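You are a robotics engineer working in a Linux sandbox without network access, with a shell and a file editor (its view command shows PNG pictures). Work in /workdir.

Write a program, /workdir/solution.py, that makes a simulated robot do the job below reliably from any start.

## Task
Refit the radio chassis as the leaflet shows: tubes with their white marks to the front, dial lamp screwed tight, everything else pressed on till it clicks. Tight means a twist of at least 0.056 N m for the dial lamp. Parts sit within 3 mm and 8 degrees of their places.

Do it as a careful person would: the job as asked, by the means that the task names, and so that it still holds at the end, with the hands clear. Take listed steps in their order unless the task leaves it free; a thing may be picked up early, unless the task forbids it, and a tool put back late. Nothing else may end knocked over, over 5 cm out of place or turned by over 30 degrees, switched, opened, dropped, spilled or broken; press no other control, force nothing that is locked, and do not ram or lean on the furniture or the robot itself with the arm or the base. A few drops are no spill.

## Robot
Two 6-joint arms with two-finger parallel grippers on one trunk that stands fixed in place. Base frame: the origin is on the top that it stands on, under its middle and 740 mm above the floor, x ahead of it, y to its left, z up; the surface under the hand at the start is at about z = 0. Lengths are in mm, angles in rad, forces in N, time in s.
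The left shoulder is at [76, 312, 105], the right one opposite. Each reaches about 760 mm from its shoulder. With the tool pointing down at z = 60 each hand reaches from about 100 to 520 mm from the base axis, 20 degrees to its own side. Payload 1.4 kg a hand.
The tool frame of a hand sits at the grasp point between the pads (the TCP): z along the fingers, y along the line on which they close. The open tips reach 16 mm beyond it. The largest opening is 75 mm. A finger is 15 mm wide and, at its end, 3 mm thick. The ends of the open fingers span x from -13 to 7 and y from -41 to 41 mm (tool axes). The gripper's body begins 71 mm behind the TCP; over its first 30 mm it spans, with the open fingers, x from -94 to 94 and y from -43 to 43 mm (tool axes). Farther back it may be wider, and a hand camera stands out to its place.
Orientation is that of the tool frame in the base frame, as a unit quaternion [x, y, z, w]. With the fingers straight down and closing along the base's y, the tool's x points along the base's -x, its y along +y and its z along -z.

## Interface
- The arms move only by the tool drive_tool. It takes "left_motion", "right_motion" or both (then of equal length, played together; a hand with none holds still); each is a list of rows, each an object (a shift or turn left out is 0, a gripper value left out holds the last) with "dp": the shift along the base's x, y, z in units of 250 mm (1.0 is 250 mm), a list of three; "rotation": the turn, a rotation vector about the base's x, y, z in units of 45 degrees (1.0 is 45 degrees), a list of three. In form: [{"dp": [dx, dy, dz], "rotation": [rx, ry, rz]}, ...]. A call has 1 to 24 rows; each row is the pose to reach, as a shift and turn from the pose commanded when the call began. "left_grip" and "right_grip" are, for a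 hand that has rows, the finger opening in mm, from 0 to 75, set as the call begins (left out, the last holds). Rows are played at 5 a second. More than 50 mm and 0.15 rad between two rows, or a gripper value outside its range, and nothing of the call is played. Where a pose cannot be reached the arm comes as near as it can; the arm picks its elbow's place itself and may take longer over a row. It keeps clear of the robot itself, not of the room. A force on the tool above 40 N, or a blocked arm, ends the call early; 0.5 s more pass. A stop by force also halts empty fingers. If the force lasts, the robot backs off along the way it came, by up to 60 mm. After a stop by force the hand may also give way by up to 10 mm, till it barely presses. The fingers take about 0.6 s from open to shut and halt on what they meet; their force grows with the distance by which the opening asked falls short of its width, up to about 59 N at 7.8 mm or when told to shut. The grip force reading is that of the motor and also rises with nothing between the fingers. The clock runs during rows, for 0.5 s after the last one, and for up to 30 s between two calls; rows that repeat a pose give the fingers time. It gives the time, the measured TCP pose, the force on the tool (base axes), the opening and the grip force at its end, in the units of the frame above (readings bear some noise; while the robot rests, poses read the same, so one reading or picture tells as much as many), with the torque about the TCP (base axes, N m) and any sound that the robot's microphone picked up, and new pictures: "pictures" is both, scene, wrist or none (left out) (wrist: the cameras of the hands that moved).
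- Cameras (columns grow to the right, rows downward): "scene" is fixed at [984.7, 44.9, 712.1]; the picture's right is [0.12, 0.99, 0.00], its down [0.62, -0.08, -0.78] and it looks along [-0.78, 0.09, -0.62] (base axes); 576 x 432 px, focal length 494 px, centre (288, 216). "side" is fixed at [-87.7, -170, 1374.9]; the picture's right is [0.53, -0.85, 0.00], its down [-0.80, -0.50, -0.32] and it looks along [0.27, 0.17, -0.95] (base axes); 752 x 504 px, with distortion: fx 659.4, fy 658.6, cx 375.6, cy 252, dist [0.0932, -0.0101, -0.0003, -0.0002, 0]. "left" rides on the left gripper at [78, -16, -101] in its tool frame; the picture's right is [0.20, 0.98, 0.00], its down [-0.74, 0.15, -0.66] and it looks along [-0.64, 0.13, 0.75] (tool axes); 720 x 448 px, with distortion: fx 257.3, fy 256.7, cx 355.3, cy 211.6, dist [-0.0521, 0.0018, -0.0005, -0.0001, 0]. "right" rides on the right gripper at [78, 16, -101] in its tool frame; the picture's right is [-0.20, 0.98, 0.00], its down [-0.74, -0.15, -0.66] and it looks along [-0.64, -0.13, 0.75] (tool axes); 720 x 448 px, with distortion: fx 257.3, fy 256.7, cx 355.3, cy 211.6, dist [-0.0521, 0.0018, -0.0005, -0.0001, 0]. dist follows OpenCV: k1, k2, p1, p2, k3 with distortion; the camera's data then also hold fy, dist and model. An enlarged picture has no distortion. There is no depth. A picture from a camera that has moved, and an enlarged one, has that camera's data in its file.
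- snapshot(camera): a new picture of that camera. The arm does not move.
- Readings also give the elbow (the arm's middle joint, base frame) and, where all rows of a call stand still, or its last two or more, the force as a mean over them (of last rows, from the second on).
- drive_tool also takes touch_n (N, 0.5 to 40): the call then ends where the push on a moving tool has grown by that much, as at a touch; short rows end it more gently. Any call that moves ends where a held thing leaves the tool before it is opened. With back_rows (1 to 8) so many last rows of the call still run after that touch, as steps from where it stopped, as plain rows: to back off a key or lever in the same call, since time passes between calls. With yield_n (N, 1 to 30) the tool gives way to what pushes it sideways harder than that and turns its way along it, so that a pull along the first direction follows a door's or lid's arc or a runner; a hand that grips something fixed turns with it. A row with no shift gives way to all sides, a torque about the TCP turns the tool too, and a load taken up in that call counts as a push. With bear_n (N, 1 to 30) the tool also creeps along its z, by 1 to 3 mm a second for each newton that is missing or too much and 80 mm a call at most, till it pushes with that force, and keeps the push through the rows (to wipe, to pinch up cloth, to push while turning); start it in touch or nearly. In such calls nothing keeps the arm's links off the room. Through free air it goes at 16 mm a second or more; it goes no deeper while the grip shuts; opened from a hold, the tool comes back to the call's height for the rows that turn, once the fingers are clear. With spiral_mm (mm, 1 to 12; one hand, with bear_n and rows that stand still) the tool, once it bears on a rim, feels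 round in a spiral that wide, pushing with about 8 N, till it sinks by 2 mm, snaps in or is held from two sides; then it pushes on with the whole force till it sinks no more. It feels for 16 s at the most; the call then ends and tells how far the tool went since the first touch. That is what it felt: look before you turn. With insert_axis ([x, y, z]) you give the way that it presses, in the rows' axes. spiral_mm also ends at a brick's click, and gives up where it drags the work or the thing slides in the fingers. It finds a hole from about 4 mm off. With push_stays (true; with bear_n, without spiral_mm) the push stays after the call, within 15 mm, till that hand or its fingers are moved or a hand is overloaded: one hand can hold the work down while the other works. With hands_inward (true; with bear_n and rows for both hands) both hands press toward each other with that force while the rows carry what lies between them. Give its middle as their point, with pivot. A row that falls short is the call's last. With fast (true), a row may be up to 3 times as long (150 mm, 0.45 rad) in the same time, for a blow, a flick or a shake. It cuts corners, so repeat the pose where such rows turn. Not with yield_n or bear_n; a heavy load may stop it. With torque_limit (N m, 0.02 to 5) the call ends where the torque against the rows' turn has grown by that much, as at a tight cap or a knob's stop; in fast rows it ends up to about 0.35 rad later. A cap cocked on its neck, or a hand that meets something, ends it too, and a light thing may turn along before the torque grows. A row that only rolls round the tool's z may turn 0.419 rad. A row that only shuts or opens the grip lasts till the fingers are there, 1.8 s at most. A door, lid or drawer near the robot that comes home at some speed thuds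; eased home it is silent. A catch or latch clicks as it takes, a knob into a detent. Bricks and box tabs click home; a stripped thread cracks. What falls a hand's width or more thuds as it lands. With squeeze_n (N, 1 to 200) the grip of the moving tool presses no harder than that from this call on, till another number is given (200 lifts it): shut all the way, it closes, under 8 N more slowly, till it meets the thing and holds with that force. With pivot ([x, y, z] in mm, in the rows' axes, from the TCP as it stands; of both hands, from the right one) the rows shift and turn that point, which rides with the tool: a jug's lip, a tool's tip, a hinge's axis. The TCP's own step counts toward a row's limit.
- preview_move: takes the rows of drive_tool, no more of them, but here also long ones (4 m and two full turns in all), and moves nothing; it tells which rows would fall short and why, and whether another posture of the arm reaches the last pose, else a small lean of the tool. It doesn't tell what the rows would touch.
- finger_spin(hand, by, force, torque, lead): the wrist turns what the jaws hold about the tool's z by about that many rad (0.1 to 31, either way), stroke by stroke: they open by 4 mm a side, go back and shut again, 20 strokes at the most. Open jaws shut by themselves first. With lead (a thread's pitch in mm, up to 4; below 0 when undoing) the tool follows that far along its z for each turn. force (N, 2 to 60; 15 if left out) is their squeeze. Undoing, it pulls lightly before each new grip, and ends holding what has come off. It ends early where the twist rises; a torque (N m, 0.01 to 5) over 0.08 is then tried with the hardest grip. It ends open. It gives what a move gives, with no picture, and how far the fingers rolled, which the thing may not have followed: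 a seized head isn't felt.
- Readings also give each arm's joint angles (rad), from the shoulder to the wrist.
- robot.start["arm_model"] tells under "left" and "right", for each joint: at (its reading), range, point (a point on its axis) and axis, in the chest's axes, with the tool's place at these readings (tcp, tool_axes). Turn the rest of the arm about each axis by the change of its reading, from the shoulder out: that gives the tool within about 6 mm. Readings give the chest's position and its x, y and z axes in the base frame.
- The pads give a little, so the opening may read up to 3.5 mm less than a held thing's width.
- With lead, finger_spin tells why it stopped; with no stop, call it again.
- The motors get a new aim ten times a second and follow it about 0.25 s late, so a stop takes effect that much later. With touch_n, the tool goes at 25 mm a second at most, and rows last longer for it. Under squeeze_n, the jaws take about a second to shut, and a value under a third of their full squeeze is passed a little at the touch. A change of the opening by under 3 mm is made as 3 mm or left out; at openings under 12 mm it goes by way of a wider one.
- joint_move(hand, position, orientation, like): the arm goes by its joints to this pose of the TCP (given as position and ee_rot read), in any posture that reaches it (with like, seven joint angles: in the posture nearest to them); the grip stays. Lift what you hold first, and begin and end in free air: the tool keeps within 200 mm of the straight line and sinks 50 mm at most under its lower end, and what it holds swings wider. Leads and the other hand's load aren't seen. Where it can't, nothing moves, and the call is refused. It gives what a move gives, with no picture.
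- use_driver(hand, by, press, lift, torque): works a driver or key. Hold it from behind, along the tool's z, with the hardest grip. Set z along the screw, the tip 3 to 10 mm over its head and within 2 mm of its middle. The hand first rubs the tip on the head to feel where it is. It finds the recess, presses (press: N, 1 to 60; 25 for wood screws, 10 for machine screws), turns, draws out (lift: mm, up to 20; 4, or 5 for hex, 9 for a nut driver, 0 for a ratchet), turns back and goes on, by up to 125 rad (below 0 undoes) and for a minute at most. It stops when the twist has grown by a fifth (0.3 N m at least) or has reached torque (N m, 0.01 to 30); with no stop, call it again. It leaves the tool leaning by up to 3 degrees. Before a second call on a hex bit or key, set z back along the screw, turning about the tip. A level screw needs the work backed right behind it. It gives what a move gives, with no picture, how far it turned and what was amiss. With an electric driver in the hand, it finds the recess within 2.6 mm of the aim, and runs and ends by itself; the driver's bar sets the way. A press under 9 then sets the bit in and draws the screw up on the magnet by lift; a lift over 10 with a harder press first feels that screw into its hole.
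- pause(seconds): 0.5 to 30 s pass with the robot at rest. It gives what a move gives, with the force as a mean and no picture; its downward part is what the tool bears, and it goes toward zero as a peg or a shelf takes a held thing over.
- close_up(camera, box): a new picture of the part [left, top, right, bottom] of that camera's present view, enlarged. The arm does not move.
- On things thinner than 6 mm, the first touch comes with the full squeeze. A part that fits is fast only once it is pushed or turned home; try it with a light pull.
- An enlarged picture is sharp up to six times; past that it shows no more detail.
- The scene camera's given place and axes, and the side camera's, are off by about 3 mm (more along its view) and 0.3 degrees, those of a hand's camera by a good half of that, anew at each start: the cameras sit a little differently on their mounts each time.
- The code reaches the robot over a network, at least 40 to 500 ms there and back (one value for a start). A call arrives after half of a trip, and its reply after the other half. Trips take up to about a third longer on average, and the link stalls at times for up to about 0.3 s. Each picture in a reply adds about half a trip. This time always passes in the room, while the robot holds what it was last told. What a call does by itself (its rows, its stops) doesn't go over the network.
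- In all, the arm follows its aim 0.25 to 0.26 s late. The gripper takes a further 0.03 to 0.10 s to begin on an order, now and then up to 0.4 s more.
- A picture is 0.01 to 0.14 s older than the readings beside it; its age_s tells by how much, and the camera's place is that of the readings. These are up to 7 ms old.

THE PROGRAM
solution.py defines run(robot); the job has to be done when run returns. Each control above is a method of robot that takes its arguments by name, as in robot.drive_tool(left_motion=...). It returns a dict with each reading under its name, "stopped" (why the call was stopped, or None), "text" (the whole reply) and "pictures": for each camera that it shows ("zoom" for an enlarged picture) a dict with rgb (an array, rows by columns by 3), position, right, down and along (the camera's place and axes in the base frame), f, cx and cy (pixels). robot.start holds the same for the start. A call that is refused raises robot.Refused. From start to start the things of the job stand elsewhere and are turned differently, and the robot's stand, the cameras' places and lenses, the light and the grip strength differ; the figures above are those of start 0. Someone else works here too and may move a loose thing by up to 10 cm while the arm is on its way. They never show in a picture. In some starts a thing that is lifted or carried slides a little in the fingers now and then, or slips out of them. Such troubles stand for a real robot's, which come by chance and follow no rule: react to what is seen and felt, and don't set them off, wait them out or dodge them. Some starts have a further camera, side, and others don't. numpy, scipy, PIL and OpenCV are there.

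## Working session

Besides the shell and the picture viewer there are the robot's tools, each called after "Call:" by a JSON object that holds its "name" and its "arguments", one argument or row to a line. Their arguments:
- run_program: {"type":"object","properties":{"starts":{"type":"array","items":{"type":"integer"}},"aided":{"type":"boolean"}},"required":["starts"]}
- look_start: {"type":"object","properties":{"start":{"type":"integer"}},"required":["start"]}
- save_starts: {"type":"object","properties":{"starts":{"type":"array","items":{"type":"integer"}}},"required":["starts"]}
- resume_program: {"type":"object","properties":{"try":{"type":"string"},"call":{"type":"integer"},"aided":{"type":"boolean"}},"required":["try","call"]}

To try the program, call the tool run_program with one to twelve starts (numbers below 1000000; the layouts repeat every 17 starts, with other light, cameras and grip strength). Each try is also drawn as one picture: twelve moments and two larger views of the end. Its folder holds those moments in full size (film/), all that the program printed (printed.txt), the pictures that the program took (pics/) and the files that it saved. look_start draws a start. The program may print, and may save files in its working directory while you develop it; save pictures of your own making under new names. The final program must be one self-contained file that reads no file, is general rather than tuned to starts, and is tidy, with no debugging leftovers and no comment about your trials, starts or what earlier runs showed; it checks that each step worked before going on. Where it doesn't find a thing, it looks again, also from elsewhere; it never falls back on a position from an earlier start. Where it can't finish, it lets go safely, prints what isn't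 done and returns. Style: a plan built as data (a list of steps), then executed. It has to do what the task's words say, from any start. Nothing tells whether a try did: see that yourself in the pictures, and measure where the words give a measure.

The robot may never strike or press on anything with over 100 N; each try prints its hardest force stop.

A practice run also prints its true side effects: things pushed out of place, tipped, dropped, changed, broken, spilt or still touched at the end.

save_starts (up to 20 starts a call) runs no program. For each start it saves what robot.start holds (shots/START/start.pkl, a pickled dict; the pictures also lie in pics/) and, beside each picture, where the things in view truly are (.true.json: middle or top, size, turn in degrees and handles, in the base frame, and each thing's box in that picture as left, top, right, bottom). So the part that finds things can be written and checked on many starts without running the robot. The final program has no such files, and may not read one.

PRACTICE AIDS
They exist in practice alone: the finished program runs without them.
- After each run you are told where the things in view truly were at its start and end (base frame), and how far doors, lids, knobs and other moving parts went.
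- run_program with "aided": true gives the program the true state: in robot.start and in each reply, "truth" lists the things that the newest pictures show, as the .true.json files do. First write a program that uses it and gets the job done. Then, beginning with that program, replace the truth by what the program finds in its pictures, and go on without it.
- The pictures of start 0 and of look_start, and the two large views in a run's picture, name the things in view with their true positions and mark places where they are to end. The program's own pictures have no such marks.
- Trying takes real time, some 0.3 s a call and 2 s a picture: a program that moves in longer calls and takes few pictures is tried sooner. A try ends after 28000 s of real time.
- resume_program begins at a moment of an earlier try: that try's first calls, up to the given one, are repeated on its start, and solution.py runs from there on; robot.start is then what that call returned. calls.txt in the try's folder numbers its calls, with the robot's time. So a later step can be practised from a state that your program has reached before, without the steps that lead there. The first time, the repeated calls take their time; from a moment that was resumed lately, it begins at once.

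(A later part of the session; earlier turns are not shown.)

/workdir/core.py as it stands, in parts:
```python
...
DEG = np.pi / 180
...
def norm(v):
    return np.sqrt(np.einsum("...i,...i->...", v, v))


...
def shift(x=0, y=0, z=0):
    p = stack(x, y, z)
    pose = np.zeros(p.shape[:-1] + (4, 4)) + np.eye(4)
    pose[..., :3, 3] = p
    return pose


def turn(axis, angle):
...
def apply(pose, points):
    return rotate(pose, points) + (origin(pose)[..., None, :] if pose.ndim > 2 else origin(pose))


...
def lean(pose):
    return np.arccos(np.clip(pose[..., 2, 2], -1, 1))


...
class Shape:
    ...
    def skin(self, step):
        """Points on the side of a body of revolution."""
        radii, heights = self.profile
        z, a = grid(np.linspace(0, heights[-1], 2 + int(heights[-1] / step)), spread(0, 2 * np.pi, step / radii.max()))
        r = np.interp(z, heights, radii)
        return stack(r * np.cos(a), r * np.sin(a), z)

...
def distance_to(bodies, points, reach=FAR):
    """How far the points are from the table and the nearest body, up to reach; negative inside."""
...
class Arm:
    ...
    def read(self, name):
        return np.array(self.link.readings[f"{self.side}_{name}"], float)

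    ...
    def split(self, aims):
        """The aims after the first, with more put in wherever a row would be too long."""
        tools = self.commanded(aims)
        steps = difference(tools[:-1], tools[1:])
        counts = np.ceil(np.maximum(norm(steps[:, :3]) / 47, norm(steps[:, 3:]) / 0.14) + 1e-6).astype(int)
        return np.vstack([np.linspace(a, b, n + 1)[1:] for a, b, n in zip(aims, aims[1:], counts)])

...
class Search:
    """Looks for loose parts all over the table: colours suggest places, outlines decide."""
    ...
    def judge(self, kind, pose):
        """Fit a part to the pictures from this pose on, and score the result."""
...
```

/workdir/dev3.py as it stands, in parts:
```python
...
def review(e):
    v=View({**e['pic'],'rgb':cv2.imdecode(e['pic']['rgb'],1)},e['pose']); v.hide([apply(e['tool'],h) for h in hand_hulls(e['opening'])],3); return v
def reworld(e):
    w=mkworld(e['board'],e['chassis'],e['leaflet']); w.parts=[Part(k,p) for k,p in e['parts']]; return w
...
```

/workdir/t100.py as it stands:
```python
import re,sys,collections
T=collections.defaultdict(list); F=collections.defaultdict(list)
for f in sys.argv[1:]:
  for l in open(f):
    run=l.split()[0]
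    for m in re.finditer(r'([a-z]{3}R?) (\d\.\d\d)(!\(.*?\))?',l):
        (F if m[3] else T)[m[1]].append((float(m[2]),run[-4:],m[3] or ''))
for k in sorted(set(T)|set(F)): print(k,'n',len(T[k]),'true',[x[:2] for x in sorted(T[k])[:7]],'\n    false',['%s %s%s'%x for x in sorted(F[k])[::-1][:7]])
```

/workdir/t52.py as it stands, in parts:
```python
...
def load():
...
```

```bash
cd /workdir && python3 t100.py sc_a.txt; cat > t101.py <<'E'
"margins between the two ways round of lying parts"
from dev4 import *
C=pickle.load(open('lying.pkl','rb'))
def gaps(w,p):
    s=p.shape.skin(3); d=distance_to(w.fixtures,apply(p.pose,s),20); m=p.shape.belly
    return d[s[:,2]<m].min(),d[s[:,2]>m].min()
out=[]
for c in C[int(sys.argv[1])::int(sys.argv[2])]:
    w=reworld({**c['views'][-1],**c['world']}); V=[review(e) for e in c['views']]
    p=w.parts.pop(c['i']); s=Search(w,V); r=[]
    for pose in (p.pose,p.pose@shift(z=2*p.shape.belly)@turn('x',np.pi)):
        sc,q=s.judge(p.kind,pose); r.append((sc,*gaps(w,q),lean(q.pose)/DEG))
    out.append((c['run'],c['n'],p.kind,c['tilt'],np.array(r)))
    print(c['run'],c['n'],p.kind,c['tilt'],'%.2f g%.1f %.1f l%.0f | %.2f g%.1f %.1f l%.0f'%(*r[0],*r[1]),flush=True)
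pickle.dump(out,open('mar%s.pkl'%sys.argv[1],'wb'))
E
timeout 560 python3 t101.py 0 1 > m0.txt; wc -l m0.txt; awk '{d=$5-$10; if(d<0.25) print}' m0.txt
```

```text
blaR n 42 true [(0.95, 'rt79'), (0.96, 'rt62'), (0.98, 'rt59'), (0.99, 'rt79'), (0.99, 't121'), (0.99, 't129'), (1.0, 'rt51')] 
    false []
cov n 42 true [(0.92, 't124'), (0.92, 't126'), (0.93, 'rt65'), (0.97, 'rt55'), (0.98, 't126'), (0.99, 'rt79'), (1.0, 't123')] 
    false ['0.48 rt61!(d30 l87/90)', '0.44 t124!(d382 l89/90)', '0.44 rt65!(d30 l88/89)', '0.42 t126!(d44 l87/79)', '0.32 t126!(d54 l160/79)']
kno n 56 true [(0.85, 't124'), (0.87, 'rt55'), (0.87, 't123'), (0.87, 't124'), (0.88, 't119'), (0.9, 'rt51'), (0.9, 'rt55')] 
    false ['1.05 rt63!(d7 l0/0)', '1.04 rt63!(d8 l0/0)', '1.02 rt63!(d8 l0/0)', '0.87 t124!(d9 l167/33)', '0.76 rt79!(d497 l29/0)', '0.75 rt61!(d253 l40/22)', '0.74 t130!(d498 l15/0)']
lam n 7 true [(1.06, 'rt62'), (1.08, 'rt79'), (1.1, 't129'), (1.1, 't130'), (1.13, 'rt61'), (1.15, 'rt51'), (1.18, 't119')] 
    false ['0.75 rt62!(d464 l97/84)', '0.72 t119!(d338 l92/85)', '0.7 rt62!(d299 l93/84)', '0.67 t130!(d457 l83/84)', '0.67 rt61!(d590 l92/85)', '0.67 rt61!(d456 l92/85)', '0.65 t130!(d266 l92/84)']
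lamR n 14 true [(0.64, 'rt63'), (0.73, 'rt67'), (0.77, 'rt55'), (0.79, 'rt58'), (0.8, 't126'), (0.83, 't128'), (0.83, 't132')] 
    false []
larR n 21 true [(0.58, 'rt51'), (0.65, 't132'), (0.66, 'rt58'), (0.66, 'rt67'), (0.66, 't124'), (0.66, 't126'), (0.67, 'rt79')] 
    false []
shi n 36 true [(0.82, 't128'), (0.87, 't132'), (0.88, 'rt55'), (0.89, 't124'), (0.94, 'rt65'), (0.95, 'rt79'), (0.96, 't129')] 
    false ['1.07 rt63!(d8 l90/90)', '0.99 rt63!(d10 l89/90)', '0.82 rt65!(d16 l98/80)', '0.77 t132!(d36 l171/101)', '0.77 t119!(d440 l90/89)', '0.74 t124!(d11 l90/90)', '0.73 t121!(d7 l94/90)']
smaR n 42 true [(0.63, 't126'), (0.66, 'rt58'), (0.66, 'rt67'), (0.66, 't124'), (0.66, 't132'), (0.67, 't123'), (0.67, 't124')] 
    false []
334 m0.txt
021_start117 35 shield 103 1.08 g1.3 0.6 l102 | 0.98 g-2.0 1.6 l74
021_start117 340 cover 91 0.99 g-1.8 0.2 l84 | 0.91 g-0.1 -0.2 l91
021_start117 344 cover 90 1.14 g-0.2 0.6 l90 | 1.01 g-3.5 -0.2 l85
021_start117 408 cover 91 1.09 g-1.3 -0.8 l90 | 0.99 g-2.5 -0.7 l85
021_start117 480 shield 90 1.05 g-0.7 -0.3 l90 | 0.92 g-2.8 -0.1 l86
021_start117 548 shield 90 1.13 g0.0 0.3 l90 | 0.98 g-1.7 0.8 l87
021_start117 576 shield 90 1.02 g0.5 0.6 l90 | 0.94 g-2.1 0.7 l86
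021_start35 329 cover 89 1.10 g-0.2 0.1 l89 | 1.05 g-3.0 0.6 l85
021_start35 356 cover 90 1.11 g0.8 1.1 l90 | 0.98 g-2.8 1.2 l84
021_start35 419 cover 90 1.15 g-0.0 0.3 l90 | 1.03 g-3.3 0.2 l85
021_start35 447 cover 90 1.13 g-0.4 0.1 l90 | 0.99 g-3.5 -0.4 l85
021_start35 484 shield 90 1.11 g-0.1 -0.1 l90 | 0.94 g-2.6 0.2 l86
021_start35 522 shield 91 1.05 g2.1 2.4 l90 | 1.00 g1.4 2.4 l86
021_start35 553 shield 90 0.99 g-0.6 -0.5 l90 | 0.84 g-2.7 0.2 l86
021_start36 33 cover 89 1.11 g0.0 0.1 l89 | 1.01 g-3.4 -0.3 l86
021_start36 361 cover 90 1.19 g-0.3 0.5 l90 | 1.06 g-3.6 0.8 l83
021_start36 386 cover 90 1.03 g0.6 0.3 l91 | 0.95 g-3.6 1.0 l83
021_start36 451 shield 90 1.11 g0.1 0.4 l90 | 1.01 g-2.0 0.7 l87
021_start36 476 shield 90 1.11 g0.7 0.6 l90 | 0.95 g-1.9 0.9 l86
021_start36 518 shield 90 1.11 g-0.5 -0.6 l90 | 0.96 g-3.0 -0.1 l86
021_start36 547 shield 90 1.11 g-0.3 0.1 l89 | 1.01 g-2.4 0.1 l87
021_start39 314 cover 90 1.05 g-0.5 0.4 l89 | 0.99 g-3.0 0.7 l85
021_start39 372 cover 90 1.12 g1.1 1.7 l90 | 1.02 g-2.2 1.9 l84
021_start39 409 shield 90 1.10 g-0.3 -0.5 l90 | 0.94 g-3.0 -0.1 l86
021_start39 473 shield 90 1.02 g0.8 0.7 l90 | 0.97 g-2.3 0.7 l86
021_start40 31 cover 106 1.04 g1.5 2.0 l104 | 0.92 g-2.6 1.6 l70
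021_start40 350 cover 90 1.15 g-0.3 0.4 l90 | 1.04 g-3.8 -0.3 l85
021_start40 418 cover 90 1.14 g-0.1 0.9 l89 | 1.05 g-3.0 0.2 l85
021_start40 483 shield 90 1.02 g0.7 1.7 l90 | 0.87 g-1.4 1.8 l86
021_start40 526 shield 90 1.11 g0.6 0.8 l90 | 0.99 g-1.7 0.9 l87
021_start42 406 cover 91 1.14 g-0.1 -0.2 l91 | 1.05 g-2.7 0.6 l82
021_start42 431 cover 90 1.08 g-0.4 0.7 l89 | 0.98 g-2.8 0.7 l85
021_start42 468 cover 90 1.09 g1.2 1.8 l90 | 1.01 g-2.3 2.3 l83
021_start42 514 shield 89 1.00 g0.4 0.7 l89 | 0.96 g-1.5 0.9 l87
021_start42 552 shield 90 1.01 g0.1 0.7 l89 | 0.94 g-1.9 0.6 l87
021_start42 580 shield 90 1.06 g0.6 0.6 l90 | 0.98 g-2.1 0.7 l86
021_start43 36 shield 90 1.01 g0.7 0.7 l89 | 0.95 g-1.1 1.2 l87
021_start43 344 cover 90 1.12 g-0.0 0.7 l90 | 1.08 g-3.4 1.2 l83
021_start43 370 cover 90 1.03 g-0.3 0.4 l90 | 0.93 g-3.4 0.2 l85
021_start43 445 cover 90 1.15 g-0.9 0.4 l89 | 1.11 g-3.4 0.4 l84
021_start43 470 cover 90 1.07 g-1.1 -0.3 l90 | 0.99 g-4.1 -0.2 l84
021_start43 504 shield 90 1.05 g0.4 0.3 l90 | 0.95 g-2.3 0.6 l86
021_start43 544 shield 90 1.00 g0.8 1.4 l89 | 0.89 g-0.8 1.6 l87
021_start44 33 cover 89 1.12 g1.6 0.2 l88 | 1.03 g-2.8 4.2 l87
021_start44 58 shield 89 0.96 g1.8 1.3 l90 | 0.85 g-0.7 2.1 l87
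021_start44 383 cover 90 1.11 g0.4 1.3 l89 | 1.02 g-2.3 1.2 l85
021_start44 446 cover 90 1.16 g-0.2 0.9 l89 | 1.03 g-2.5 1.2 l84
021_start44 561 shield 90 1.02 g0.4 0.4 l90 | 0.90 g-2.1 0.8 l86
021_start45 34 cover 89 1.17 g0.1 0.2 l89 | 1.02 g-3.5 -0.0 l86
021_start45 60 shield 91 1.06 g0.0 0.0 l90 | 0.98 g-0.7 -0.0 l86
021_start45 96 lamp 85 1.17 g-0.3 -0.3 l86 | 0.95 g-4.6 -0.4 l84
021_start45 103 lamp 85 1.15 g-0.3 -0.3 l85 | 0.95 g-4.5 -0.3 l83
021_start47 32 cover 107 1.07 g1.4 1.3 l106 | 0.96 g-3.8 0.7 l69
021_start47 57 shield 79 1.04 g0.5 0.5 l80 | 0.87 g0.1 3.7 l97
021_start47 85 shield 101 1.02 g-1.6 -0.2 l100 | 0.91 g-3.7 -1.3 l76
021_start47 393 cover 89 1.13 g0.3 0.6 l89 | 1.03 g-2.9 0.5 l85
021_start47 448 cover 90 1.17 g-0.3 0.6 l90 | 1.11 g-3.3 0.9 l84
021_start47 463 cover 90 1.09 g-0.3 0.4 l90 | 1.05 g-3.3 0.7 l84
021_start47 486 cover 90 1.17 g-0.3 0.5 l90 | 1.05 g-3.0 0.6 l85
021_start48 316 cover 89 1.17 g0.7 1.0 l89 | 1.03 g-2.6 0.7 l85
021_start48 380 cover 90 1.10 g0.0 0.8 l90 | 0.95 g-3.2 1.0 l84
021_start48 407 cover 90 1.13 g-0.6 0.1 l90 | 1.02 g-3.8 -0.0 l84
021_start48 471 shield 80 0.85 g-2.6 5.0 l91 | 1.09 g-0.1 0.0 l81
021_start48 499 shield 90 1.12 g-0.1 0.3 l89 | 0.97 g-1.9 0.5 l87
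021_start48 522 shield 90 1.05 g0.5 0.5 l90 | 0.97 g-2.2 0.6 l86
021_start48 679 shield 90 1.03 g0.7 0.6 l90 | 0.96 g-1.9 1.1 l86
021_start50 374 cover 90 1.12 g-0.1 0.6 l90 | 0.94 g-2.9 0.4 l85
021_start50 387 cover 90 1.17 g-0.4 0.4 l90 | 1.04 g-3.0 0.5 l85
021_start50 404 cover 90 1.13 g0.2 0.7 l90 | 0.97 g-2.6 0.7 l85
021_start50 463 cover 90 1.13 g-0.1 0.7 l90 | 1.05 g-3.2 0.9 l84
021_start50 492 cover 90 1.03 g0.3 0.3 l91 | 0.97 g-3.7 0.8 l83
021_start50 549 cover 90 1.16 g-0.3 0.5 l90 | 1.07 g-3.0 0.8 l84
021_start50 562 cover 90 1.18 g0.6 1.1 l90 | 1.05 g-2.0 1.6 l85
021_start50 624 shield 90 1.06 g0.5 0.6 l90 | 0.97 g-2.1 0.7 l86
021_start50 687 shield 91 1.09 g1.0 0.7 l90 | 1.01 g-1.4 1.0 l86
022_start51 33 shield 89 1.07 g0.2 -0.2 l89 | 0.98 g-2.4 0.8 l87
022_start51 57 lamp 84 1.00 g-0.6 -0.4 l83 | 0.76 g1.2 0.2 l97
022_start51 436 cover 90 1.08 g-0.3 0.3 l90 | 0.99 g-3.5 0.2 l84
022_start51 498 cover 90 1.10 g0.1 0.7 l90 | 1.01 g-3.2 1.0 l84
022_start51 525 cover 90 1.14 g-0.5 0.3 l90 | 1.07 g-3.6 0.1 l84
022_start51 623 shield 90 1.11 g0.5 0.3 l90 | 0.94 g-2.2 0.7 l86
022_start54 376 cover 90 1.12 g-0.5 0.4 l90 | 1.02 g-3.0 0.3 l84
022_start54 437 cover 90 1.16 g-0.3 0.4 l90 | 1.05 g-3.6 -0.1 l85
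022_start54 480 shield 90 1.09 g0.3 0.4 l90 | 1.02 g-2.2 0.5 l86
022_start54 535 shield 90 1.07 g1.1 1.2 l90 | 0.99 g-1.2 1.6 l86
022_start55 34 shield 101 0.96 g0.8 2.4 l100 | 0.87 g-0.9 0.8 l76
022_start55 62 cover 90 1.12 g0.9 0.5 l89 | 1.02 g-2.2 1.8 l86
022_start55 428 cover 90 1.12 g-0.1 0.5 l90 | 1.00 g-3.3 0.8 l84
022_start55 455 cover 90 1.10 g-0.8 0.2 l89 | 0.99 g-3.6 -0.1 l85
022_start55 517 shield 89 1.09 g0.1 0.6 l89 | 0.95 g-1.2 0.7 l88
022_start55 559 shield 90 1.11 g0.1 0.3 l90 | 0.98 g-2.5 0.5 l86
022_start58 32 cover 79 1.12 g0.7 1.1 l79 | 0.99 g-0.5 4.2 l95
022_start58 349 cover 90 1.07 g0.6 1.2 l90 | 0.96 g-2.2 1.8 l84
022_start58 406 shield 89 1.13 g0.2 0.3 l89 | 0.97 g-1.3 0.7 l87
022_start58 469 shield 91 1.10 g0.3 0.3 l90 | 1.02 g-1.1 0.2 l86
022_start58 496 shield 90 1.12 g0.3 0.5 l90 | 1.01 g-2.1 0.5 l87
022_start59 439 cover 90 1.09 g1.0 1.6 l90 | 1.00 g-2.1 1.6 l85
022_start59 497 cover 91 1.13 g0.2 0.3 l91 | 1.05 g-2.4 0.9 l83
022_start59 522 cover 90 1.09 g-0.2 0.7 l89 | 0.99 g-2.8 0.8 l85
022_start59 566 shield 89 1.01 g-0.3 -0.0 l89 | 0.91 g-1.9 0.3 l87
022_start59 612 shield 90 1.00 g1.4 1.5 l90 | 0.94 g-1.1 1.7 l86
022_start59 639 shield 90 1.07 g0.6 0.8 l90 | 0.98 g-2.0 0.9 l86
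022_start61 33 cover 89 1.13 g1.7 0.5 l88 | 1.03 g-2.5 4.6 l86
022_start61 58 shield 89 1.05 g0.8 0.4 l89 | 0.91 g-2.0 1.1 l87
022_start61 83 lamp 85 1.09 g-0.9 -0.8 l84 | 0.85 g0.5 -1.0 l100
022_start61 405 cover 90 1.09 g1.0 1.7 l90 | 0.99 g-2.2 1.6 l84
022_start61 462 cover 90 1.17 g0.7 1.5 l90 | 1.03 g-1.6 1.7 l85
022_start61 562 shield 90 1.09 g0.4 0.5 l90 | 0.96 g-2.1 0.8 l86
022_start62 32 cover 89 1.15 g0.2 0.3 l89 | 0.99 g-2.7 0.5 l86
022_start62 58 shield 91 1.17 g0.2 0.2 l90 | 1.07 g-0.5 0.2 l86
022_start62 86 lamp 85 1.05 g-0.5 -0.4 l85 | 0.83 g-1.1 -0.2 l97
022_start62 545 cover 90 1.06 g0.2 1.2 l89 | 0.99 g-2.3 1.4 l84
022_start62 964 cover 90 1.12 g0.1 1.3 l89 | 1.00 g-1.4 1.6 l86
022_start63 38 cover 89 1.14 g-0.4 0.3 l89 | 1.05 g-3.1 0.4 l85
022_start63 439 cover 90 1.12 g-0.6 0.1 l90 | 0.99 g-3.8 0.1 l84
022_start63 464 cover 90 1.13 g0.1 0.7 l90 | 1.00 g-3.0 0.7 l85
022_start63 526 shield 90 1.05 g0.5 0.7 l89 | 0.94 g-1.6 1.1 l86
022_start63 558 shield 90 1.10 g0.2 0.2 l90 | 0.96 g-2.1 0.6 l87
022_start63 623 shield 90 1.09 g-0.4 -0.1 l90 | 1.00 g-2.9 0.1 l86
022_start63 650 shield 90 1.03 g0.3 0.5 l90 | 0.96 g-2.3 0.5 l86
022_start65 380 cover 89 1.11 g2.4 2.9 l88 | 0.99 g-1.3 2.7 l84
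022_start65 446 cover 90 1.07 g-0.2 0.8 l89 | 0.94 g-3.2 0.9 l84
022_start65 469 cover 90 1.06 g-0.4 0.5 l90 | 0.96 g-3.5 0.0 l85
022_start65 492 cover 90 1.11 g-0.5 0.4 l90 | 1.01 g-3.8 0.1 l84
022_start65 555 shield 90 1.05 g-0.1 0.4 l89 | 0.94 g-1.5 0.9 l87
022_start65 635 shield 81 0.96 g0.4 0.4 l80 | 0.74 g-2.5 5.6 l91
022_start67 315 cover 90 1.10 g-0.1 0.9 l89 | 0.97 g-2.7 0.2 l86
022_start67 372 cover 90 1.12 g-0.2 0.5 l90 | 1.03 g-3.3 0.8 l84
022_start67 397 cover 90 1.14 g-0.3 0.4 l90 | 1.04 g-3.5 0.4 l84
022_start67 431 shield 91 1.08 g0.9 0.7 l90 | 1.02 g-1.4 1.1 l86
022_start67 495 shield 90 1.08 g0.4 0.5 l90 | 1.00 g-2.3 0.6 l86
022_start79 33 cover 89 1.12 g0.7 0.8 l88 | 0.94 g-2.5 1.7 l85
022_start79 61 shield 91 1.09 g0.0 -0.0 l90 | 1.01 g-0.6 0.1 l86
022_start79 87 lamp 85 1.04 g-0.6 -0.5 l84 | 0.83 g-0.9 -0.5 l98
022_start79 94 lamp 85 1.13 g-0.2 -0.1 l84 | 0.93 g-3.7 0.1 l86
022_start79 412 cover 90 1.04 g0.0 1.1 l89 | 0.98 g-2.5 1.3 l84
022_start79 475 cover 90 1.12 g0.3 1.0 l90 | 1.02 g-2.9 1.3 l84
022_start79 530 shield 90 1.04 g-0.0 0.2 l90 | 0.96 g-2.2 0.3 l87
022_start79 566 shield 90 1.10 g-0.3 0.2 l89 | 0.99 g-2.0 0.4 l87
022_start79 592 shield 90 1.04 g0.2 0.2 l90 | 0.97 g-2.4 0.4 l86
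025_start18 93 cover 89 1.12 g0.1 0.5 l88 | 1.09 g-2.8 0.6 l85
025_start18 120 cover 90 1.12 g1.0 1.7 l90 | 1.00 g-2.3 1.7 l84
025_start19 94 shield 90 1.09 g0.2 0.4 l89 | 0.97 g-2.1 0.4 l87
025_start19 159 shield 90 1.07 g0.6 0.7 l90 | 1.03 g-2.1 0.9 l86
025_start19 186 shield 90 0.97 g0.6 0.6 l90 | 0.93 g-2.1 0.7 l86
025_start26 89 cover 90 1.10 g-3.2 1.6 l83 | 1.14 g0.4 1.0 l90
025_start26 105 cover 90 1.14 g0.3 0.9 l90 | 1.09 g-3.2 1.5 l83
025_start26 135 cover 90 1.13 g-0.1 0.8 l90 | 1.04 g-2.7 0.9 l85
025_start26 159 cover 90 1.16 g-0.6 0.3 l89 | 1.13 g-3.5 0.7 l84
025_start26 184 cover 90 1.11 g-0.6 0.2 l90 | 1.02 g-3.7 0.3 l84
025_start31 191 shield 80 1.05 g-0.4 -0.5 l80 | 0.90 g-0.5 3.1 l96
025_start37 166 shield 90 1.07 g0.5 0.4 l90 | 0.92 g-2.2 0.7 l86
025_start37 235 shield 90 1.09 g0.2 0.4 l90 | 0.96 g-2.4 0.7 l86
025_start37 263 shield 90 1.00 g0.3 0.2 l90 | 0.88 g-2.4 0.4 l86
025_start38 38 cover 90 1.14 g0.6 0.3 l89 | 1.03 g-2.7 1.5 l85
025_start38 125 cover 90 1.10 g-0.5 0.0 l90 | 1.00 g-3.6 0.4 l84
025_start38 153 cover 90 1.10 g0.3 0.6 l90 | 0.99 g-3.0 1.0 l84
025_start46 101 lamp 84 0.82 g-0.4 -0.5 l87 | 0.72 g-4.6 -0.3 l91
026_start119 31 shield 89 1.06 g0.3 -0.2 l89 | 0.95 g-2.2 0.9 l87
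026_start119 413 cover 90 1.09 g-0.1 0.6 l90 | 0.99 g-3.2 0.5 l85
026_start119 476 cover 90 1.13 g0.3 1.0 l90 | 1.04 g-2.8 1.2 l84
026_start119 503 cover 90 1.14 g-0.4 0.4 l90 | 1.05 g-3.5 0.4 l84
026_start119 603 shield 90 1.10 g0.5 0.3 l90 | 0.94 g-2.3 0.7 l86
026_start120 347 cover 90 1.19 g-0.2 0.4 l90 | 1.06 g-3.3 0.3 l85
026_start120 371 cover 90 1.05 g-0.0 0.6 l90 | 0.99 g-4.3 -0.2 l84
026_start120 429 cover 89 1.14 g0.2 0.5 l89 | 1.09 g-3.0 0.8 l84
026_start120 455 cover 90 1.16 g-0.1 0.7 l90 | 1.03 g-2.9 0.5 l85
026_start120 492 shield 90 1.14 g-0.3 -0.3 l90 | 0.95 g-2.7 -0.1 l87
026_start120 529 shield 91 1.10 g0.2 0.2 l90 | 1.00 g-0.6 0.3 l86
026_start120 557 shield 90 1.08 g-0.8 -0.7 l90 | 0.90 g-3.4 -0.4 l86
026_start121 33 cover 89 1.11 g-0.0 0.0 l89 | 1.02 g-3.5 -0.1 l85
026_start121 401 cover 90 1.18 g-0.7 0.2 l89 | 1.03 g-3.6 0.7 l83
026_start121 426 cover 90 1.02 g0.3 0.1 l91 | 0.93 g-3.8 0.7 l83
026_start121 487 shield 90 1.02 g-1.1 -1.1 l90 | 0.92 g-3.4 -0.5 l86
026_start121 491 shield 90 1.08 g0.6 0.8 l90 | 1.03 g-2.1 1.0 l86
026_start121 516 shield 90 1.02 g0.4 0.3 l90 | 0.86 g-2.5 0.6 l86
026_start121 559 shield 90 1.05 g-0.7 -0.8 l90 | 0.94 g-3.2 -0.2 l86
026_start121 587 shield 90 1.02 g-0.0 0.2 l90 | 0.96 g-2.4 0.3 l87
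026_start123 34 shield 101 1.02 g0.6 2.0 l101 | 0.94 g-1.9 0.2 l76
026_start123 60 cover 90 1.13 g-0.2 -0.4 l89 | 1.01 g-3.5 -0.1 l87
026_start123 380 cover 89 1.15 g-0.2 -0.8 l88 | 1.04 g-3.2 1.3 l87
026_start123 395 cover 89 1.11 g1.0 0.2 l89 | 1.01 g-2.5 2.0 l86
026_start123 459 cover 90 1.11 g0.3 0.4 l91 | 0.98 g-3.6 0.8 l83
026_start123 488 cover 90 1.05 g-0.2 0.6 l90 | 0.99 g-3.4 0.9 l83
026_start123 549 shield 90 1.02 g0.9 1.0 l90 | 0.94 g-1.8 1.1 l86
026_start123 607 shield 89 1.12 g-0.1 0.3 l89 | 0.99 g-1.4 0.5 l87
026_start124 356 cover 90 1.04 g-0.0 0.8 l90 | 0.96 g-2.7 1.2 l84
026_start124 415 cover 90 1.08 g0.9 1.5 l90 | 1.01 g-2.5 1.6 l84
026_start124 451 shield 90 0.99 g-0.3 -0.7 l91 | 0.86 g-3.1 0.1 l86
026_start124 512 shield 90 0.96 g0.5 0.6 l90 | 0.91 g-2.4 0.6 l86
026_start126 353 cover 90 1.12 g-2.8 2.2 l82 | 1.16 g1.4 1.4 l91
026_start126 369 cover 90 1.11 g-0.5 0.4 l89 | 1.01 g-3.1 0.9 l84
026_start126 422 cover 90 1.12 g1.5 1.5 l91 | 1.04 g-2.5 2.3 l83
026_start126 445 cover 90 1.12 g-0.2 0.6 l90 | 1.04 g-3.1 0.8 l84
026_start126 481 shield 89 1.01 g-0.2 -0.1 l89 | 0.85 g-1.5 0.2 l88
026_start126 542 shield 91 1.09 g0.3 0.2 l90 | 1.01 g-1.1 0.2 l86
026_start126 567 shield 90 1.09 g0.0 0.3 l90 | 1.00 g-2.2 0.1 l87
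026_start128 34 shield 90 1.02 g0.4 0.4 l90 | 0.94 g-1.7 0.7 l87
026_start128 373 cover 90 1.04 g-0.0 0.8 l90 | 1.02 g-2.2 1.2 l85
026_start128 441 cover 90 1.15 g-0.6 0.2 l90 | 1.09 g-3.7 0.4 l84
026_start128 466 cover 90 1.10 g-1.0 -0.3 l90 | 1.00 g-4.2 -0.3 l84
026_start128 503 shield 90 1.08 g0.3 0.4 l90 | 0.98 g-2.5 0.4 l86
026_start128 544 shield 90 1.05 g1.2 1.5 l90 | 0.89 g-1.2 1.7 l86
026_start129 34 cover 89 1.13 g1.6 0.3 l88 | 1.03 g-2.7 5.1 l86
026_start129 59 shield 89 1.00 g0.4 -0.1 l90 | 0.87 g-2.2 0.8 l87
026_start129 437 cover 90 1.08 g1.0 1.6 l90 | 0.98 g-2.2 1.5 l84
026_start129 493 cover 90 1.14 g0.5 1.4 l89 | 1.02 g-1.6 1.6 l85
026_start129 599 shield 90 1.03 g0.5 0.5 l90 | 0.90 g-2.2 0.7 l86
026_start130 33 cover 89 1.17 g0.3 0.3 l89 | 1.10 g-3.1 1.5 l85
026_start130 60 shield 91 1.12 g-0.1 -0.2 l91 | 1.03 g-0.9 -0.2 l86
026_start130 89 lamp 85 1.07 g-0.5 -0.4 l84 | 0.87 g-1.2 -0.2 l97
026_start130 428 cover 90 1.15 g0.0 1.0 l89 | 1.02 g-2.5 1.0 l85
026_start130 483 cover 90 1.13 g0.6 1.2 l90 | 1.03 g-2.6 1.6 l84
026_start130 543 shield 90 1.09 g0.3 0.5 l90 | 0.99 g-1.7 0.9 l87
026_start130 585 shield 90 1.13 g-0.2 0.0 l90 | 1.02 g-2.4 0.2 l87
026_start130 611 shield 90 1.02 g-2.8 0.3 l86 | 1.10 g0.1 0.2 l90
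026_start130 672 shield 90 1.07 g-0.0 0.3 l90 | 0.96 g-2.3 0.4 l87
026_start132 56 cover 107 1.05 g1.0 1.0 l106 | 0.89 g-3.9 0.1 l70
026_start132 399 cover 89 1.16 g0.5 0.7 l89 | 1.04 g-2.3 0.9 l85
026_start132 430 cover 90 1.05 g0.7 0.7 l91 | 1.05 g-2.8 1.2 l84
026_start132 466 shield 100 1.01 g0.5 2.1 l100 | 0.94 g-1.7 0.6 l76
026_start132 524 shield 80 1.05 g0.5 0.4 l80 | 0.91 g-0.1 3.7 l97
026_start133 33 shield 80 1.02 g0.1 0.2 l80 | 0.85 g0.1 3.7 l96
026_start133 378 cover 89 1.17 g0.1 0.4 l89 | 1.02 g-3.0 0.1 l86
026_start133 447 cover 90 1.09 g-0.3 0.6 l89 | 0.97 g-3.3 0.9 l84
026_start133 472 cover 90 1.12 g-0.2 0.5 l90 | 1.01 g-3.5 0.4 l84
026_start133 574 shield 90 1.07 g-0.3 0.3 l89 | 0.94 g-1.8 0.5 l87
026_start135 310 cover 90 1.09 g-0.4 0.5 l89 | 1.01 g-2.7 0.7 l85
026_start135 332 cover 90 1.13 g-0.7 0.2 l89 | 1.03 g-3.1 0.4 l85
026_start135 397 cover 90 1.11 g-0.4 0.3 l90 | 1.02 g-3.5 0.6 l84
026_start135 422 cover 90 1.12 g-0.5 0.3 l90 | 1.02 g-3.5 0.3 l84
026_start135 456 shield 90 1.05 g0.4 0.6 l90 | 0.97 g-2.2 0.7 l86
026_start135 519 shield 91 1.09 g0.8 0.6 l90 | 1.02 g-1.6 0.8 l86
028_start138 142 shield 90 1.14 g0.6 1.0 l89 | 1.03 g-1.6 1.0 l87
028_start138 146 shield 90 1.10 g-0.4 -0.5 l90 | 0.94 g-2.8 0.2 l86
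028_start138 168 shield 89 1.12 g0.3 0.5 l89 | 0.96 g-1.6 0.6 l87
028_start138 184 shield 90 1.20 g1.0 1.2 l90 | 1.06 g-1.4 1.3 l87
028_start138 209 shield 90 1.10 g0.3 0.3 l90 | 1.02 g-2.4 0.5 l86
028_start140 150 cover 90 1.14 g0.4 0.2 l89 | 1.01 g-3.2 1.6 l85
028_start140 166 cover 90 1.12 g0.6 0.2 l90 | 1.01 g-3.0 1.2 l85
028_start140 188 cover 90 1.12 g-0.1 0.4 l90 | 1.07 g-2.7 0.8 l85
028_start140 211 cover 90 1.13 g-0.5 0.4 l90 | 1.04 g-3.4 0.6 l84
028_start142 234 shield 90 1.05 g-0.1 -0.1 l90 | 0.91 g-3.1 0.0 l86
028_start142 255 shield 90 1.12 g0.6 0.7 l90 | 0.98 g-2.4 0.6 l86
028_start143 56 lamp 85 0.97 g-0.5 -0.1 l81 | 0.79 g3.9 0.1 l113
029_start2006 31 shield 89 1.11 g0.3 0.2 l89 | 0.99 g-2.0 1.1 l87
029_start2007 370 cover 90 1.18 g-0.2 0.6 l90 | 1.06 g-3.1 0.4 l85
029_start2007 400 cover 90 1.10 g0.5 0.8 l90 | 0.98 g-2.9 0.9 l84
029_start2007 462 cover 89 1.09 g0.2 0.6 l88 | 1.06 g-2.5 0.9 l85
029_start2007 489 cover 90 1.13 g0.3 0.9 l90 | 0.99 g-2.9 0.7 l85
029_start2007 528 shield 89 1.14 g-0.1 0.2 l89 | 0.95 g-1.9 0.4 l87
029_start2007 574 shield 91 1.08 g1.0 1.0 l90 | 1.00 g-0.0 1.0 l86
029_start2007 599 shield 90 1.08 g-0.1 0.2 l90 | 1.00 g-2.5 0.4 l86
029_start2009 347 cover 90 1.04 g-0.2 0.7 l89 | 0.96 g-2.6 1.5 l83
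029_start2009 413 cover 90 1.11 g-0.3 0.5 l90 | 1.02 g-3.6 0.1 l85
029_start2009 431 cover 90 1.06 g-3.6 0.7 l83 | 1.11 g-0.4 0.2 l90
029_start2010 34 shield 101 1.05 g0.2 1.3 l101 | 0.97 g-2.3 0.0 l75
029_start2010 60 cover 90 1.14 g0.9 0.5 l89 | 1.05 g-2.3 1.8 l86
029_start2010 424 cover 90 1.13 g0.3 0.4 l90 | 1.00 g-3.4 0.8 l84
029_start2010 451 cover 90 1.16 g-0.1 0.4 l90 | 1.03 g-3.2 0.2 l85
029_start2010 503 shield 89 1.15 g-0.2 0.2 l89 | 0.98 g-1.8 0.3 l87
029_start2010 544 shield 90 1.07 g-0.1 -0.4 l90 | 0.98 g-2.8 0.4 l86
029_start2011 339 cover 90 1.09 g-0.3 0.5 l90 | 1.00 g-3.0 0.7 l85
029_start2011 398 cover 90 1.14 g1.2 1.6 l90 | 1.04 g-1.8 2.0 l84
029_start2011 434 shield 90 1.13 g-0.7 -1.0 l90 | 0.97 g-3.3 -0.4 l86
029_start2011 495 shield 90 1.08 g0.2 0.3 l90 | 0.99 g-2.6 0.3 l86
029_start2013 34 cover 79 1.12 g1.9 1.9 l79 | 0.99 g0.5 5.4 l95
029_start2013 391 cover 90 1.09 g0.6 1.0 l90 | 0.99 g-2.5 1.7 l84
029_start2013 451 shield 89 1.10 g0.5 0.6 l89 | 0.95 g-0.9 1.0 l88
029_start2013 510 shield 91 1.09 g0.4 0.5 l90 | 1.01 g-0.9 0.4 l86
029_start2013 535 shield 90 1.11 g0.0 0.2 l90 | 1.00 g-2.4 0.2 l87
029_start2015 36 shield 90 0.97 g1.4 1.4 l89 | 0.89 g-1.3 1.2 l87
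029_start2015 368 cover 90 1.11 g-2.7 1.9 l83 | 1.16 g0.7 1.2 l90
029_start2015 402 cover 90 1.14 g-3.7 0.5 l84 | 1.19 g-0.5 0.3 l90
029_start2015 418 cover 90 1.15 g-4.0 0.3 l84 | 1.18 g-0.6 0.2 l90
029_start2015 478 cover 90 1.15 g-0.1 0.5 l90 | 1.05 g-3.3 0.7 l84
029_start2015 585 cover 90 1.16 g0.1 0.7 l90 | 1.03 g-3.0 0.9 l84
029_start2015 641 shield 90 1.09 g0.3 0.2 l90 | 1.00 g-2.4 0.5 l86
029_start2015 676 shield 90 1.02 g1.2 1.6 l89 | 0.90 g-1.0 1.9 l86
029_start2015 748 shield 90 1.06 g0.2 0.7 l89 | 0.99 g-2.2 0.6 l86
029_start2016 33 cover 89 1.14 g1.6 0.2 l89 | 1.04 g-3.0 4.7 l86
029_start2016 58 shield 89 1.01 g0.4 -0.1 l90 | 0.89 g-2.8 0.7 l87
029_start2016 468 cover 90 1.14 g-0.4 0.5 l90 | 1.02 g-3.7 -0.4 l85
029_start2016 530 cover 90 1.14 g-0.1 0.8 l90 | 1.03 g-2.4 0.8 l85
029_start2016 630 shield 90 1.07 g0.6 0.6 l90 | 0.91 g-1.3 1.0 l87
029_start2017 33 cover 89 1.09 g-0.0 0.0 l89 | 1.01 g-3.0 0.7 l85
029_start2017 59 shield 91 1.10 g0.1 0.1 l90 | 1.02 g-0.5 0.1 l86
029_start2017 89 lamp 85 1.06 g-0.7 -0.6 l84 | 0.82 g-1.4 -0.4 l95
029_start2017 431 cover 90 1.06 g0.3 1.3 l89 | 0.99 g-2.5 1.4 l84
029_start2017 492 cover 90 1.10 g0.3 0.8 l90 | 1.00 g-2.7 1.5 l84
029_start2017 551 shield 90 1.03 g0.4 0.4 l90 | 0.97 g-2.2 0.7 l86
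029_start2017 586 shield 90 1.13 g-0.6 0.0 l89 | 1.00 g-2.1 0.4 l87
029_start2018 38 cover 89 1.14 g-0.6 0.1 l89 | 1.05 g-3.3 0.1 l85
029_start2018 435 cover 90 1.11 g-0.2 0.4 l90 | 1.00 g-3.5 0.5 l84
029_start2018 459 cover 90 1.11 g0.2 0.7 l90 | 1.00 g-2.6 1.2 l84
029_start2018 494 shield 90 1.08 g1.3 1.6 l90 | 0.98 g-1.0 1.8 l86
029_start2018 501 shield 89 1.13 g-0.5 -0.2 l89 | 0.98 g-2.2 -0.1 l87
029_start2018 563 shield 90 1.10 g0.4 0.8 l90 | 0.98 g-1.7 1.0 l86
029_start2018 586 shield 90 1.07 g0.7 0.8 l90 | 1.00 g-2.0 0.9 l86
029_start2020 35 shield 80 1.08 g0.6 0.6 l80 | 0.91 g0.6 4.3 l96
029_start2020 369 cover 89 1.18 g0.4 0.7 l89 | 1.04 g-2.8 0.4 l85
029_start2020 436 cover 90 1.12 g0.0 0.7 l90 | 1.02 g-3.3 1.0 l83
029_start2020 459 cover 90 1.13 g-0.4 0.4 l90 | 1.05 g-3.5 0.4 l84
029_start2020 563 shield 90 1.09 g-0.0 0.3 l90 | 0.96 g-2.0 0.7 l87
029_start2022 347 cover 90 1.12 g0.5 1.0 l90 | 0.94 g-2.6 0.8 l85
029_start2022 410 cover 90 1.12 g0.1 0.8 l90 | 1.03 g-3.1 1.0 l84
029_start2022 435 cover 90 1.11 g0.6 0.8 l90 | 1.01 g-2.8 1.2 l84
029_start2022 500 shield 91 1.12 g0.4 0.3 l90 | 1.03 g-1.9 0.5 l86
029_start2022 562 shield 90 1.08 g0.6 0.7 l90 | 0.99 g-2.2 0.7 l86
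```

```bash
cd /workdir && cat > t102.py <<'E'
import re,glob,collections,numpy as np
T=collections.defaultdict(list); F=collections.defaultdict(list)
for run in sorted(sum((glob.glob('runs/%s_*'%b) for b in('021','022','025','026','028','029')),[])):
    try: L=open(run+'/log.txt').read().split('\n')
    except Exception: continue
    for l in L:
        m=re.match(r' *(\d+) +\d+ +again (\w+) \[(.*?)\] (\w+)@\[(.*?)\] lean (\d+) turned \d+ (T-|T\[(.*?)\] z\d+ tilt (\d+))',l)
        if not m: continue
        sc=max(map(float,m[3].split(','))); ok=m[8] and np.linalg.norm(np.array(m[8].split(),float))<12
        key=(m[4],'up' if int(m[6])<12 else 'other')
        (T if ok else F)[key].append((sc,run[5:8]+'_'+run.split('start')[1]+':'+m[1]))
for k in sorted(set(T)|set(F)): print(k,len(T[k]),'true',' '.join('%.2f(%s)'%x for x in sorted(T[k])[:4]),'\n     false',len(F[k]),' '.join('%.2f(%s)'%x for x in sorted(F[k])[::-1][:6]))
E
python3 t102.py; python3 t100.py sc_a.txt | cut -c1-400; grep -c . sc_a.txt; grep -v "MISS {}" sc_a.txt | cut -c1-400
```

```text
('black', 'up') 155 true 0.77(025_18:63) 0.78(025_18:59) 0.90(026_133:253) 0.90(029_2015:218) 
     false 0 
('cover', 'other') 165 true 0.73(029_2015:444) 0.74(029_2015:451) 0.78(029_2015:398) 0.78(029_2015:562) 
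     false 7 0.64(026_128:360) 0.64(026_126:46) 0.59(025_38:93) 0.00(029_2009:343) 0.00(025_26:131) 0.00(021_50:488)
('cover', 'up') 77 true 0.91(021_50:428) 0.96(021_40:378) 0.96(022_62:988) 0.97(021_35:385) 
     false 1 0.00(029_2015:517)
('knob', 'other') 29 true 0.51(025_19:253) 0.83(022_51:775) 0.85(026_124:634) 0.91(022_51:750) 
     false 3 0.77(025_19:259) 0.74(025_19:281) 0.43(026_132:85)
('knob', 'up') 130 true 0.74(022_59:732) 0.77(021_42:698) 0.83(025_37:61) 0.85(021_35:680) 
     false 1 0.00(029_2007:684)
('lamp', 'other') 39 true 0.84(025_46:101) 0.86(029_2016:107) 0.98(028_143:56) 1.00(022_51:57) 
     false 25 0.64(029_2006:123) 0.62(029_2006:116) 0.58(025_31:101) 0.57(029_2006:95) 0.57(029_2006:88) 0.57(029_2006:103)
('lamp', 'up') 47 true 0.63(025_26:56) 0.76(028_138:53) 0.77(021_47:113) 0.77(025_31:34) 
     false 2 0.76(029_2006:185) 0.67(029_2006:172)
('large', 'other') 1 true 0.75(028_143:329) 
     false 26 0.67(028_139:244) 0.67(025_46:182) 0.52(025_46:203) 0.49(025_23:164) 0.45(025_46:191) 0.40(025_46:172)
('large', 'up') 51 true 0.57(021_35:297) 0.60(029_2007:338) 0.61(026_123:348) 0.61(028_141:135) 
     false 7 0.00(028_143:172) 0.00(028_143:132) 0.00(028_139:307) 0.00(028_139:268) 0.00(028_139:231) 0.00(025_23:211)
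('shield', 'other') 141 true 0.63(026_132:48) 0.72(026_130:644) 0.73(021_48:495) 0.75(022_65:635) 
     false 3 0.66(022_63:554) 0.00(025_31:243) 0.00(025_19:182)
('shield', 'up') 72 true 0.76(025_31:249) 0.76(026_124:476) 0.78(028_142:283) 0.79(029_2018:527) 
     false 1 0.00(029_2015:741)
('small', 'other') 1 true 0.77(025_38:573) 
     false 3 0.72(025_38:550) 0.51(025_31:143) 0.00(028_140:118)
('small', 'up') 117 true 0.52(029_2015:280) 0.55(022_51:338) 0.56(021_39:211) 0.56(021_39:215) 
     false 3 0.00(025_31:135) 0.00(025_31:129) 0.00(025_19:58)
blaR n 70 true [(0.95, '2018'), (0.95, 'rt79'), (0.96, 'rt62'), (0.96, 't133'), (0.97, '2015'), (0.98, '2007'), (0.98, '2013')] 
    false []
cov n 70 true [(0.92, 't124'), (0.92, 't126'), (0.93, 'rt65'), (0.96, '2011'), (0.97, 'rt55'), (0.98, 't126'), (0.99, 'rt79')] 
    false ['0.48 rt61!(d30 l87/90)', '0.44 t124!(d382 l89/90)', '0.44 rt65!(d30 l88/89)', '0.42 t126!(d44 l87/79)', '0.39 2016!(d43 l89/90)', '0.35 2017!(d35 l121/89)', '0.33 2017!(d32 l91/89)']
kno n 98 true [(0.84, '2006'), (0.85, 't124'), (0.87, 'rt55'), (0.87, 't123'), (0.87, 't124'), (0.88, '2022'), (0.88, 't119')] 
    false ['1.05 rt63!(d7 l0/0)', '1.04 rt63!(d8 l0/0)', '1.02 rt63!(d8 l0/0)', '0.93 2006!(d567 l94/0)', '0.87 t124!(d9 l167/33)', '0.76 rt79!(d497 l29/0)', '0.75 rt61!(d253 l40/22)']
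lam n 9 true [(1.05, '2016'), (1.06, 'rt62'), (1.08, 'rt79'), (1.1, '2017'), (1.1, 't129'), (1.1, 't130'), (1.13, 'rt61')] 
    false ['0.75 rt62!(d464 l97/84)', '0.73 2017!(d465 l91/84)', '0.72 t119!(d338 l92/85)', '0.72 2006!(d515 l93/85)', '0.7 rt62!(d299 l93/84)', '0.67 t130!(d457 l83/84)', '0.67 rt61!(d590 l92/85)']
lamR n 25 true [(0.64, 'rt63'), (0.68, '2015'), (0.71, '2022'), (0.73, 'rt67'), (0.77, '2013'), (0.77, 'rt55'), (0.79, 'rt58')] 
    false []
larR n 35 true [(0.57, '2015'), (0.58, 'rt51'), (0.62, '2013'), (0.65, 't132'), (0.65, 't135'), (0.66, 'rt58'), (0.66, 'rt67')] 
    false []
shi n 61 true [(0.82, 't128'), (0.86, '2009'), (0.87, 't132'), (0.88, 'rt55'), (0.89, 't124'), (0.92, '2009'), (0.94, 'rt65')] 
    false ['1.07 rt63!(d8 l90/90)', '0.99 rt63!(d10 l89/90)', '0.82 rt65!(d16 l98/80)', '0.77 t132!(d36 l171/101)', '0.77 t119!(d440 l90/89)', '0.74 t124!(d11 l90/90)', '0.73 t121!(d7 l94/90)']
smaR n 70 true [(0.61, '2015'), (0.62, '2013'), (0.62, 't135'), (0.62, 't135'), (0.63, 't126'), (0.64, '2013'), (0.65, '2015')] 
    false []
35
start59 cov 1.16 cov 1.04 shi 1.01 shi 1.02 shi 0.56!(d585 l27/90) shi 0.72!(d225 l91/90) shi 0.61!(d270 l81/90) larR 0.70 smaR 0.71 smaR 0.74 blaR 1.04 blaR 0.98 kno 0.99 kno 0.92 kno 0.56!(d305 l12/0) lamR 0.86 MISS {'knob': 1}
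tart121 cov 1.11 cov 1.12 shi 0.73!(d7 l94/90) shi 1.05 shi 0.65!(d39 l178/90) larR 0.68 smaR 0.71 smaR 0.71 blaR 0.99 blaR 1.05 kno 1.08 kno 1.01 kno 1.01 kno 0.65!(d137 l89/0) kno 0.53!(d160 l88/0) lamR 0.86 MISS {'shield': 1}
tart123 cov 1.00 cov 1.05 shi 0.58!(d18 l86/89) shi 0.41!(d814 l87/101) shi 0.41!(d814 l87/101) shi 1.10 shi 0.36!(d819 l90/101) larR 0.68 smaR 0.67 smaR 0.70 blaR 1.06 blaR 1.06 kno 1.07 kno 0.95 kno 0.87 kno 0.72!(d170 l96/0) lamR 0.86 MISS {'shield': 1}
tart126 cov 0.98 cov 0.92 cov 0.42!(d44 l87/79) cov 0.32!(d54 l160/79) shi 1.11 shi 1.14 larR 0.66 smaR 0.63 smaR 0.69 blaR 1.00 blaR 1.06 kno 0.97 kno 0.90 kno 0.39!(d325 l160/0) lamR 0.80 MISS {'knob': 1}
tart132 cov 1.13 cov 1.05 shi 0.77!(d36 l171/101) shi 0.87 shi 0.67!(d13 l96/101) shi 0.59!(d15 l79/101) larR 0.65 smaR 0.66 smaR 0.67 blaR 1.03 blaR 1.04 kno 0.97 kno 0.92 kno 0.53!(d375 l99/0) lamR 0.83 MISS {'knob': 1}
art2010 cov 1.13 cov 1.04 shi 1.09 shi 0.44!(d278 l113/101) shi 0.37!(d820 l91/101) shi 0.42!(d813 l86/101) larR 0.70 smaR 0.74 smaR 0.71 blaR 1.08 blaR 1.07 kno 1.09 kno 0.98 kno 0.92 kno 0.72!(d169 l106/0) lamR 0.86 MISS {'shield': 1}
art2013 cov 1.14 cov 1.00 shi 1.05 shi 0.62!(d14 l95/89) larR 0.62 smaR 0.62 smaR 0.64 blaR 0.98 blaR 0.99 kno 0.99 kno 1.04 kno 1.01 kno 0.56!(d54 l102/0) lamR 0.77 MISS {'shield': 1}
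art2015 cov 1.13 cov 1.09 shi 1.03 shi 0.61!(d9 l88/90) shi 0.16!(d37 l172/90) shi 0.16!(d37 l172/90) larR 0.57 smaR 0.65 smaR 0.61 blaR 0.97 blaR 1.04 kno 0.99 kno 1.02 kno 1.00 kno 0.63!(d302 l27/0) lamR 0.68 MISS {'shield': 1}
```

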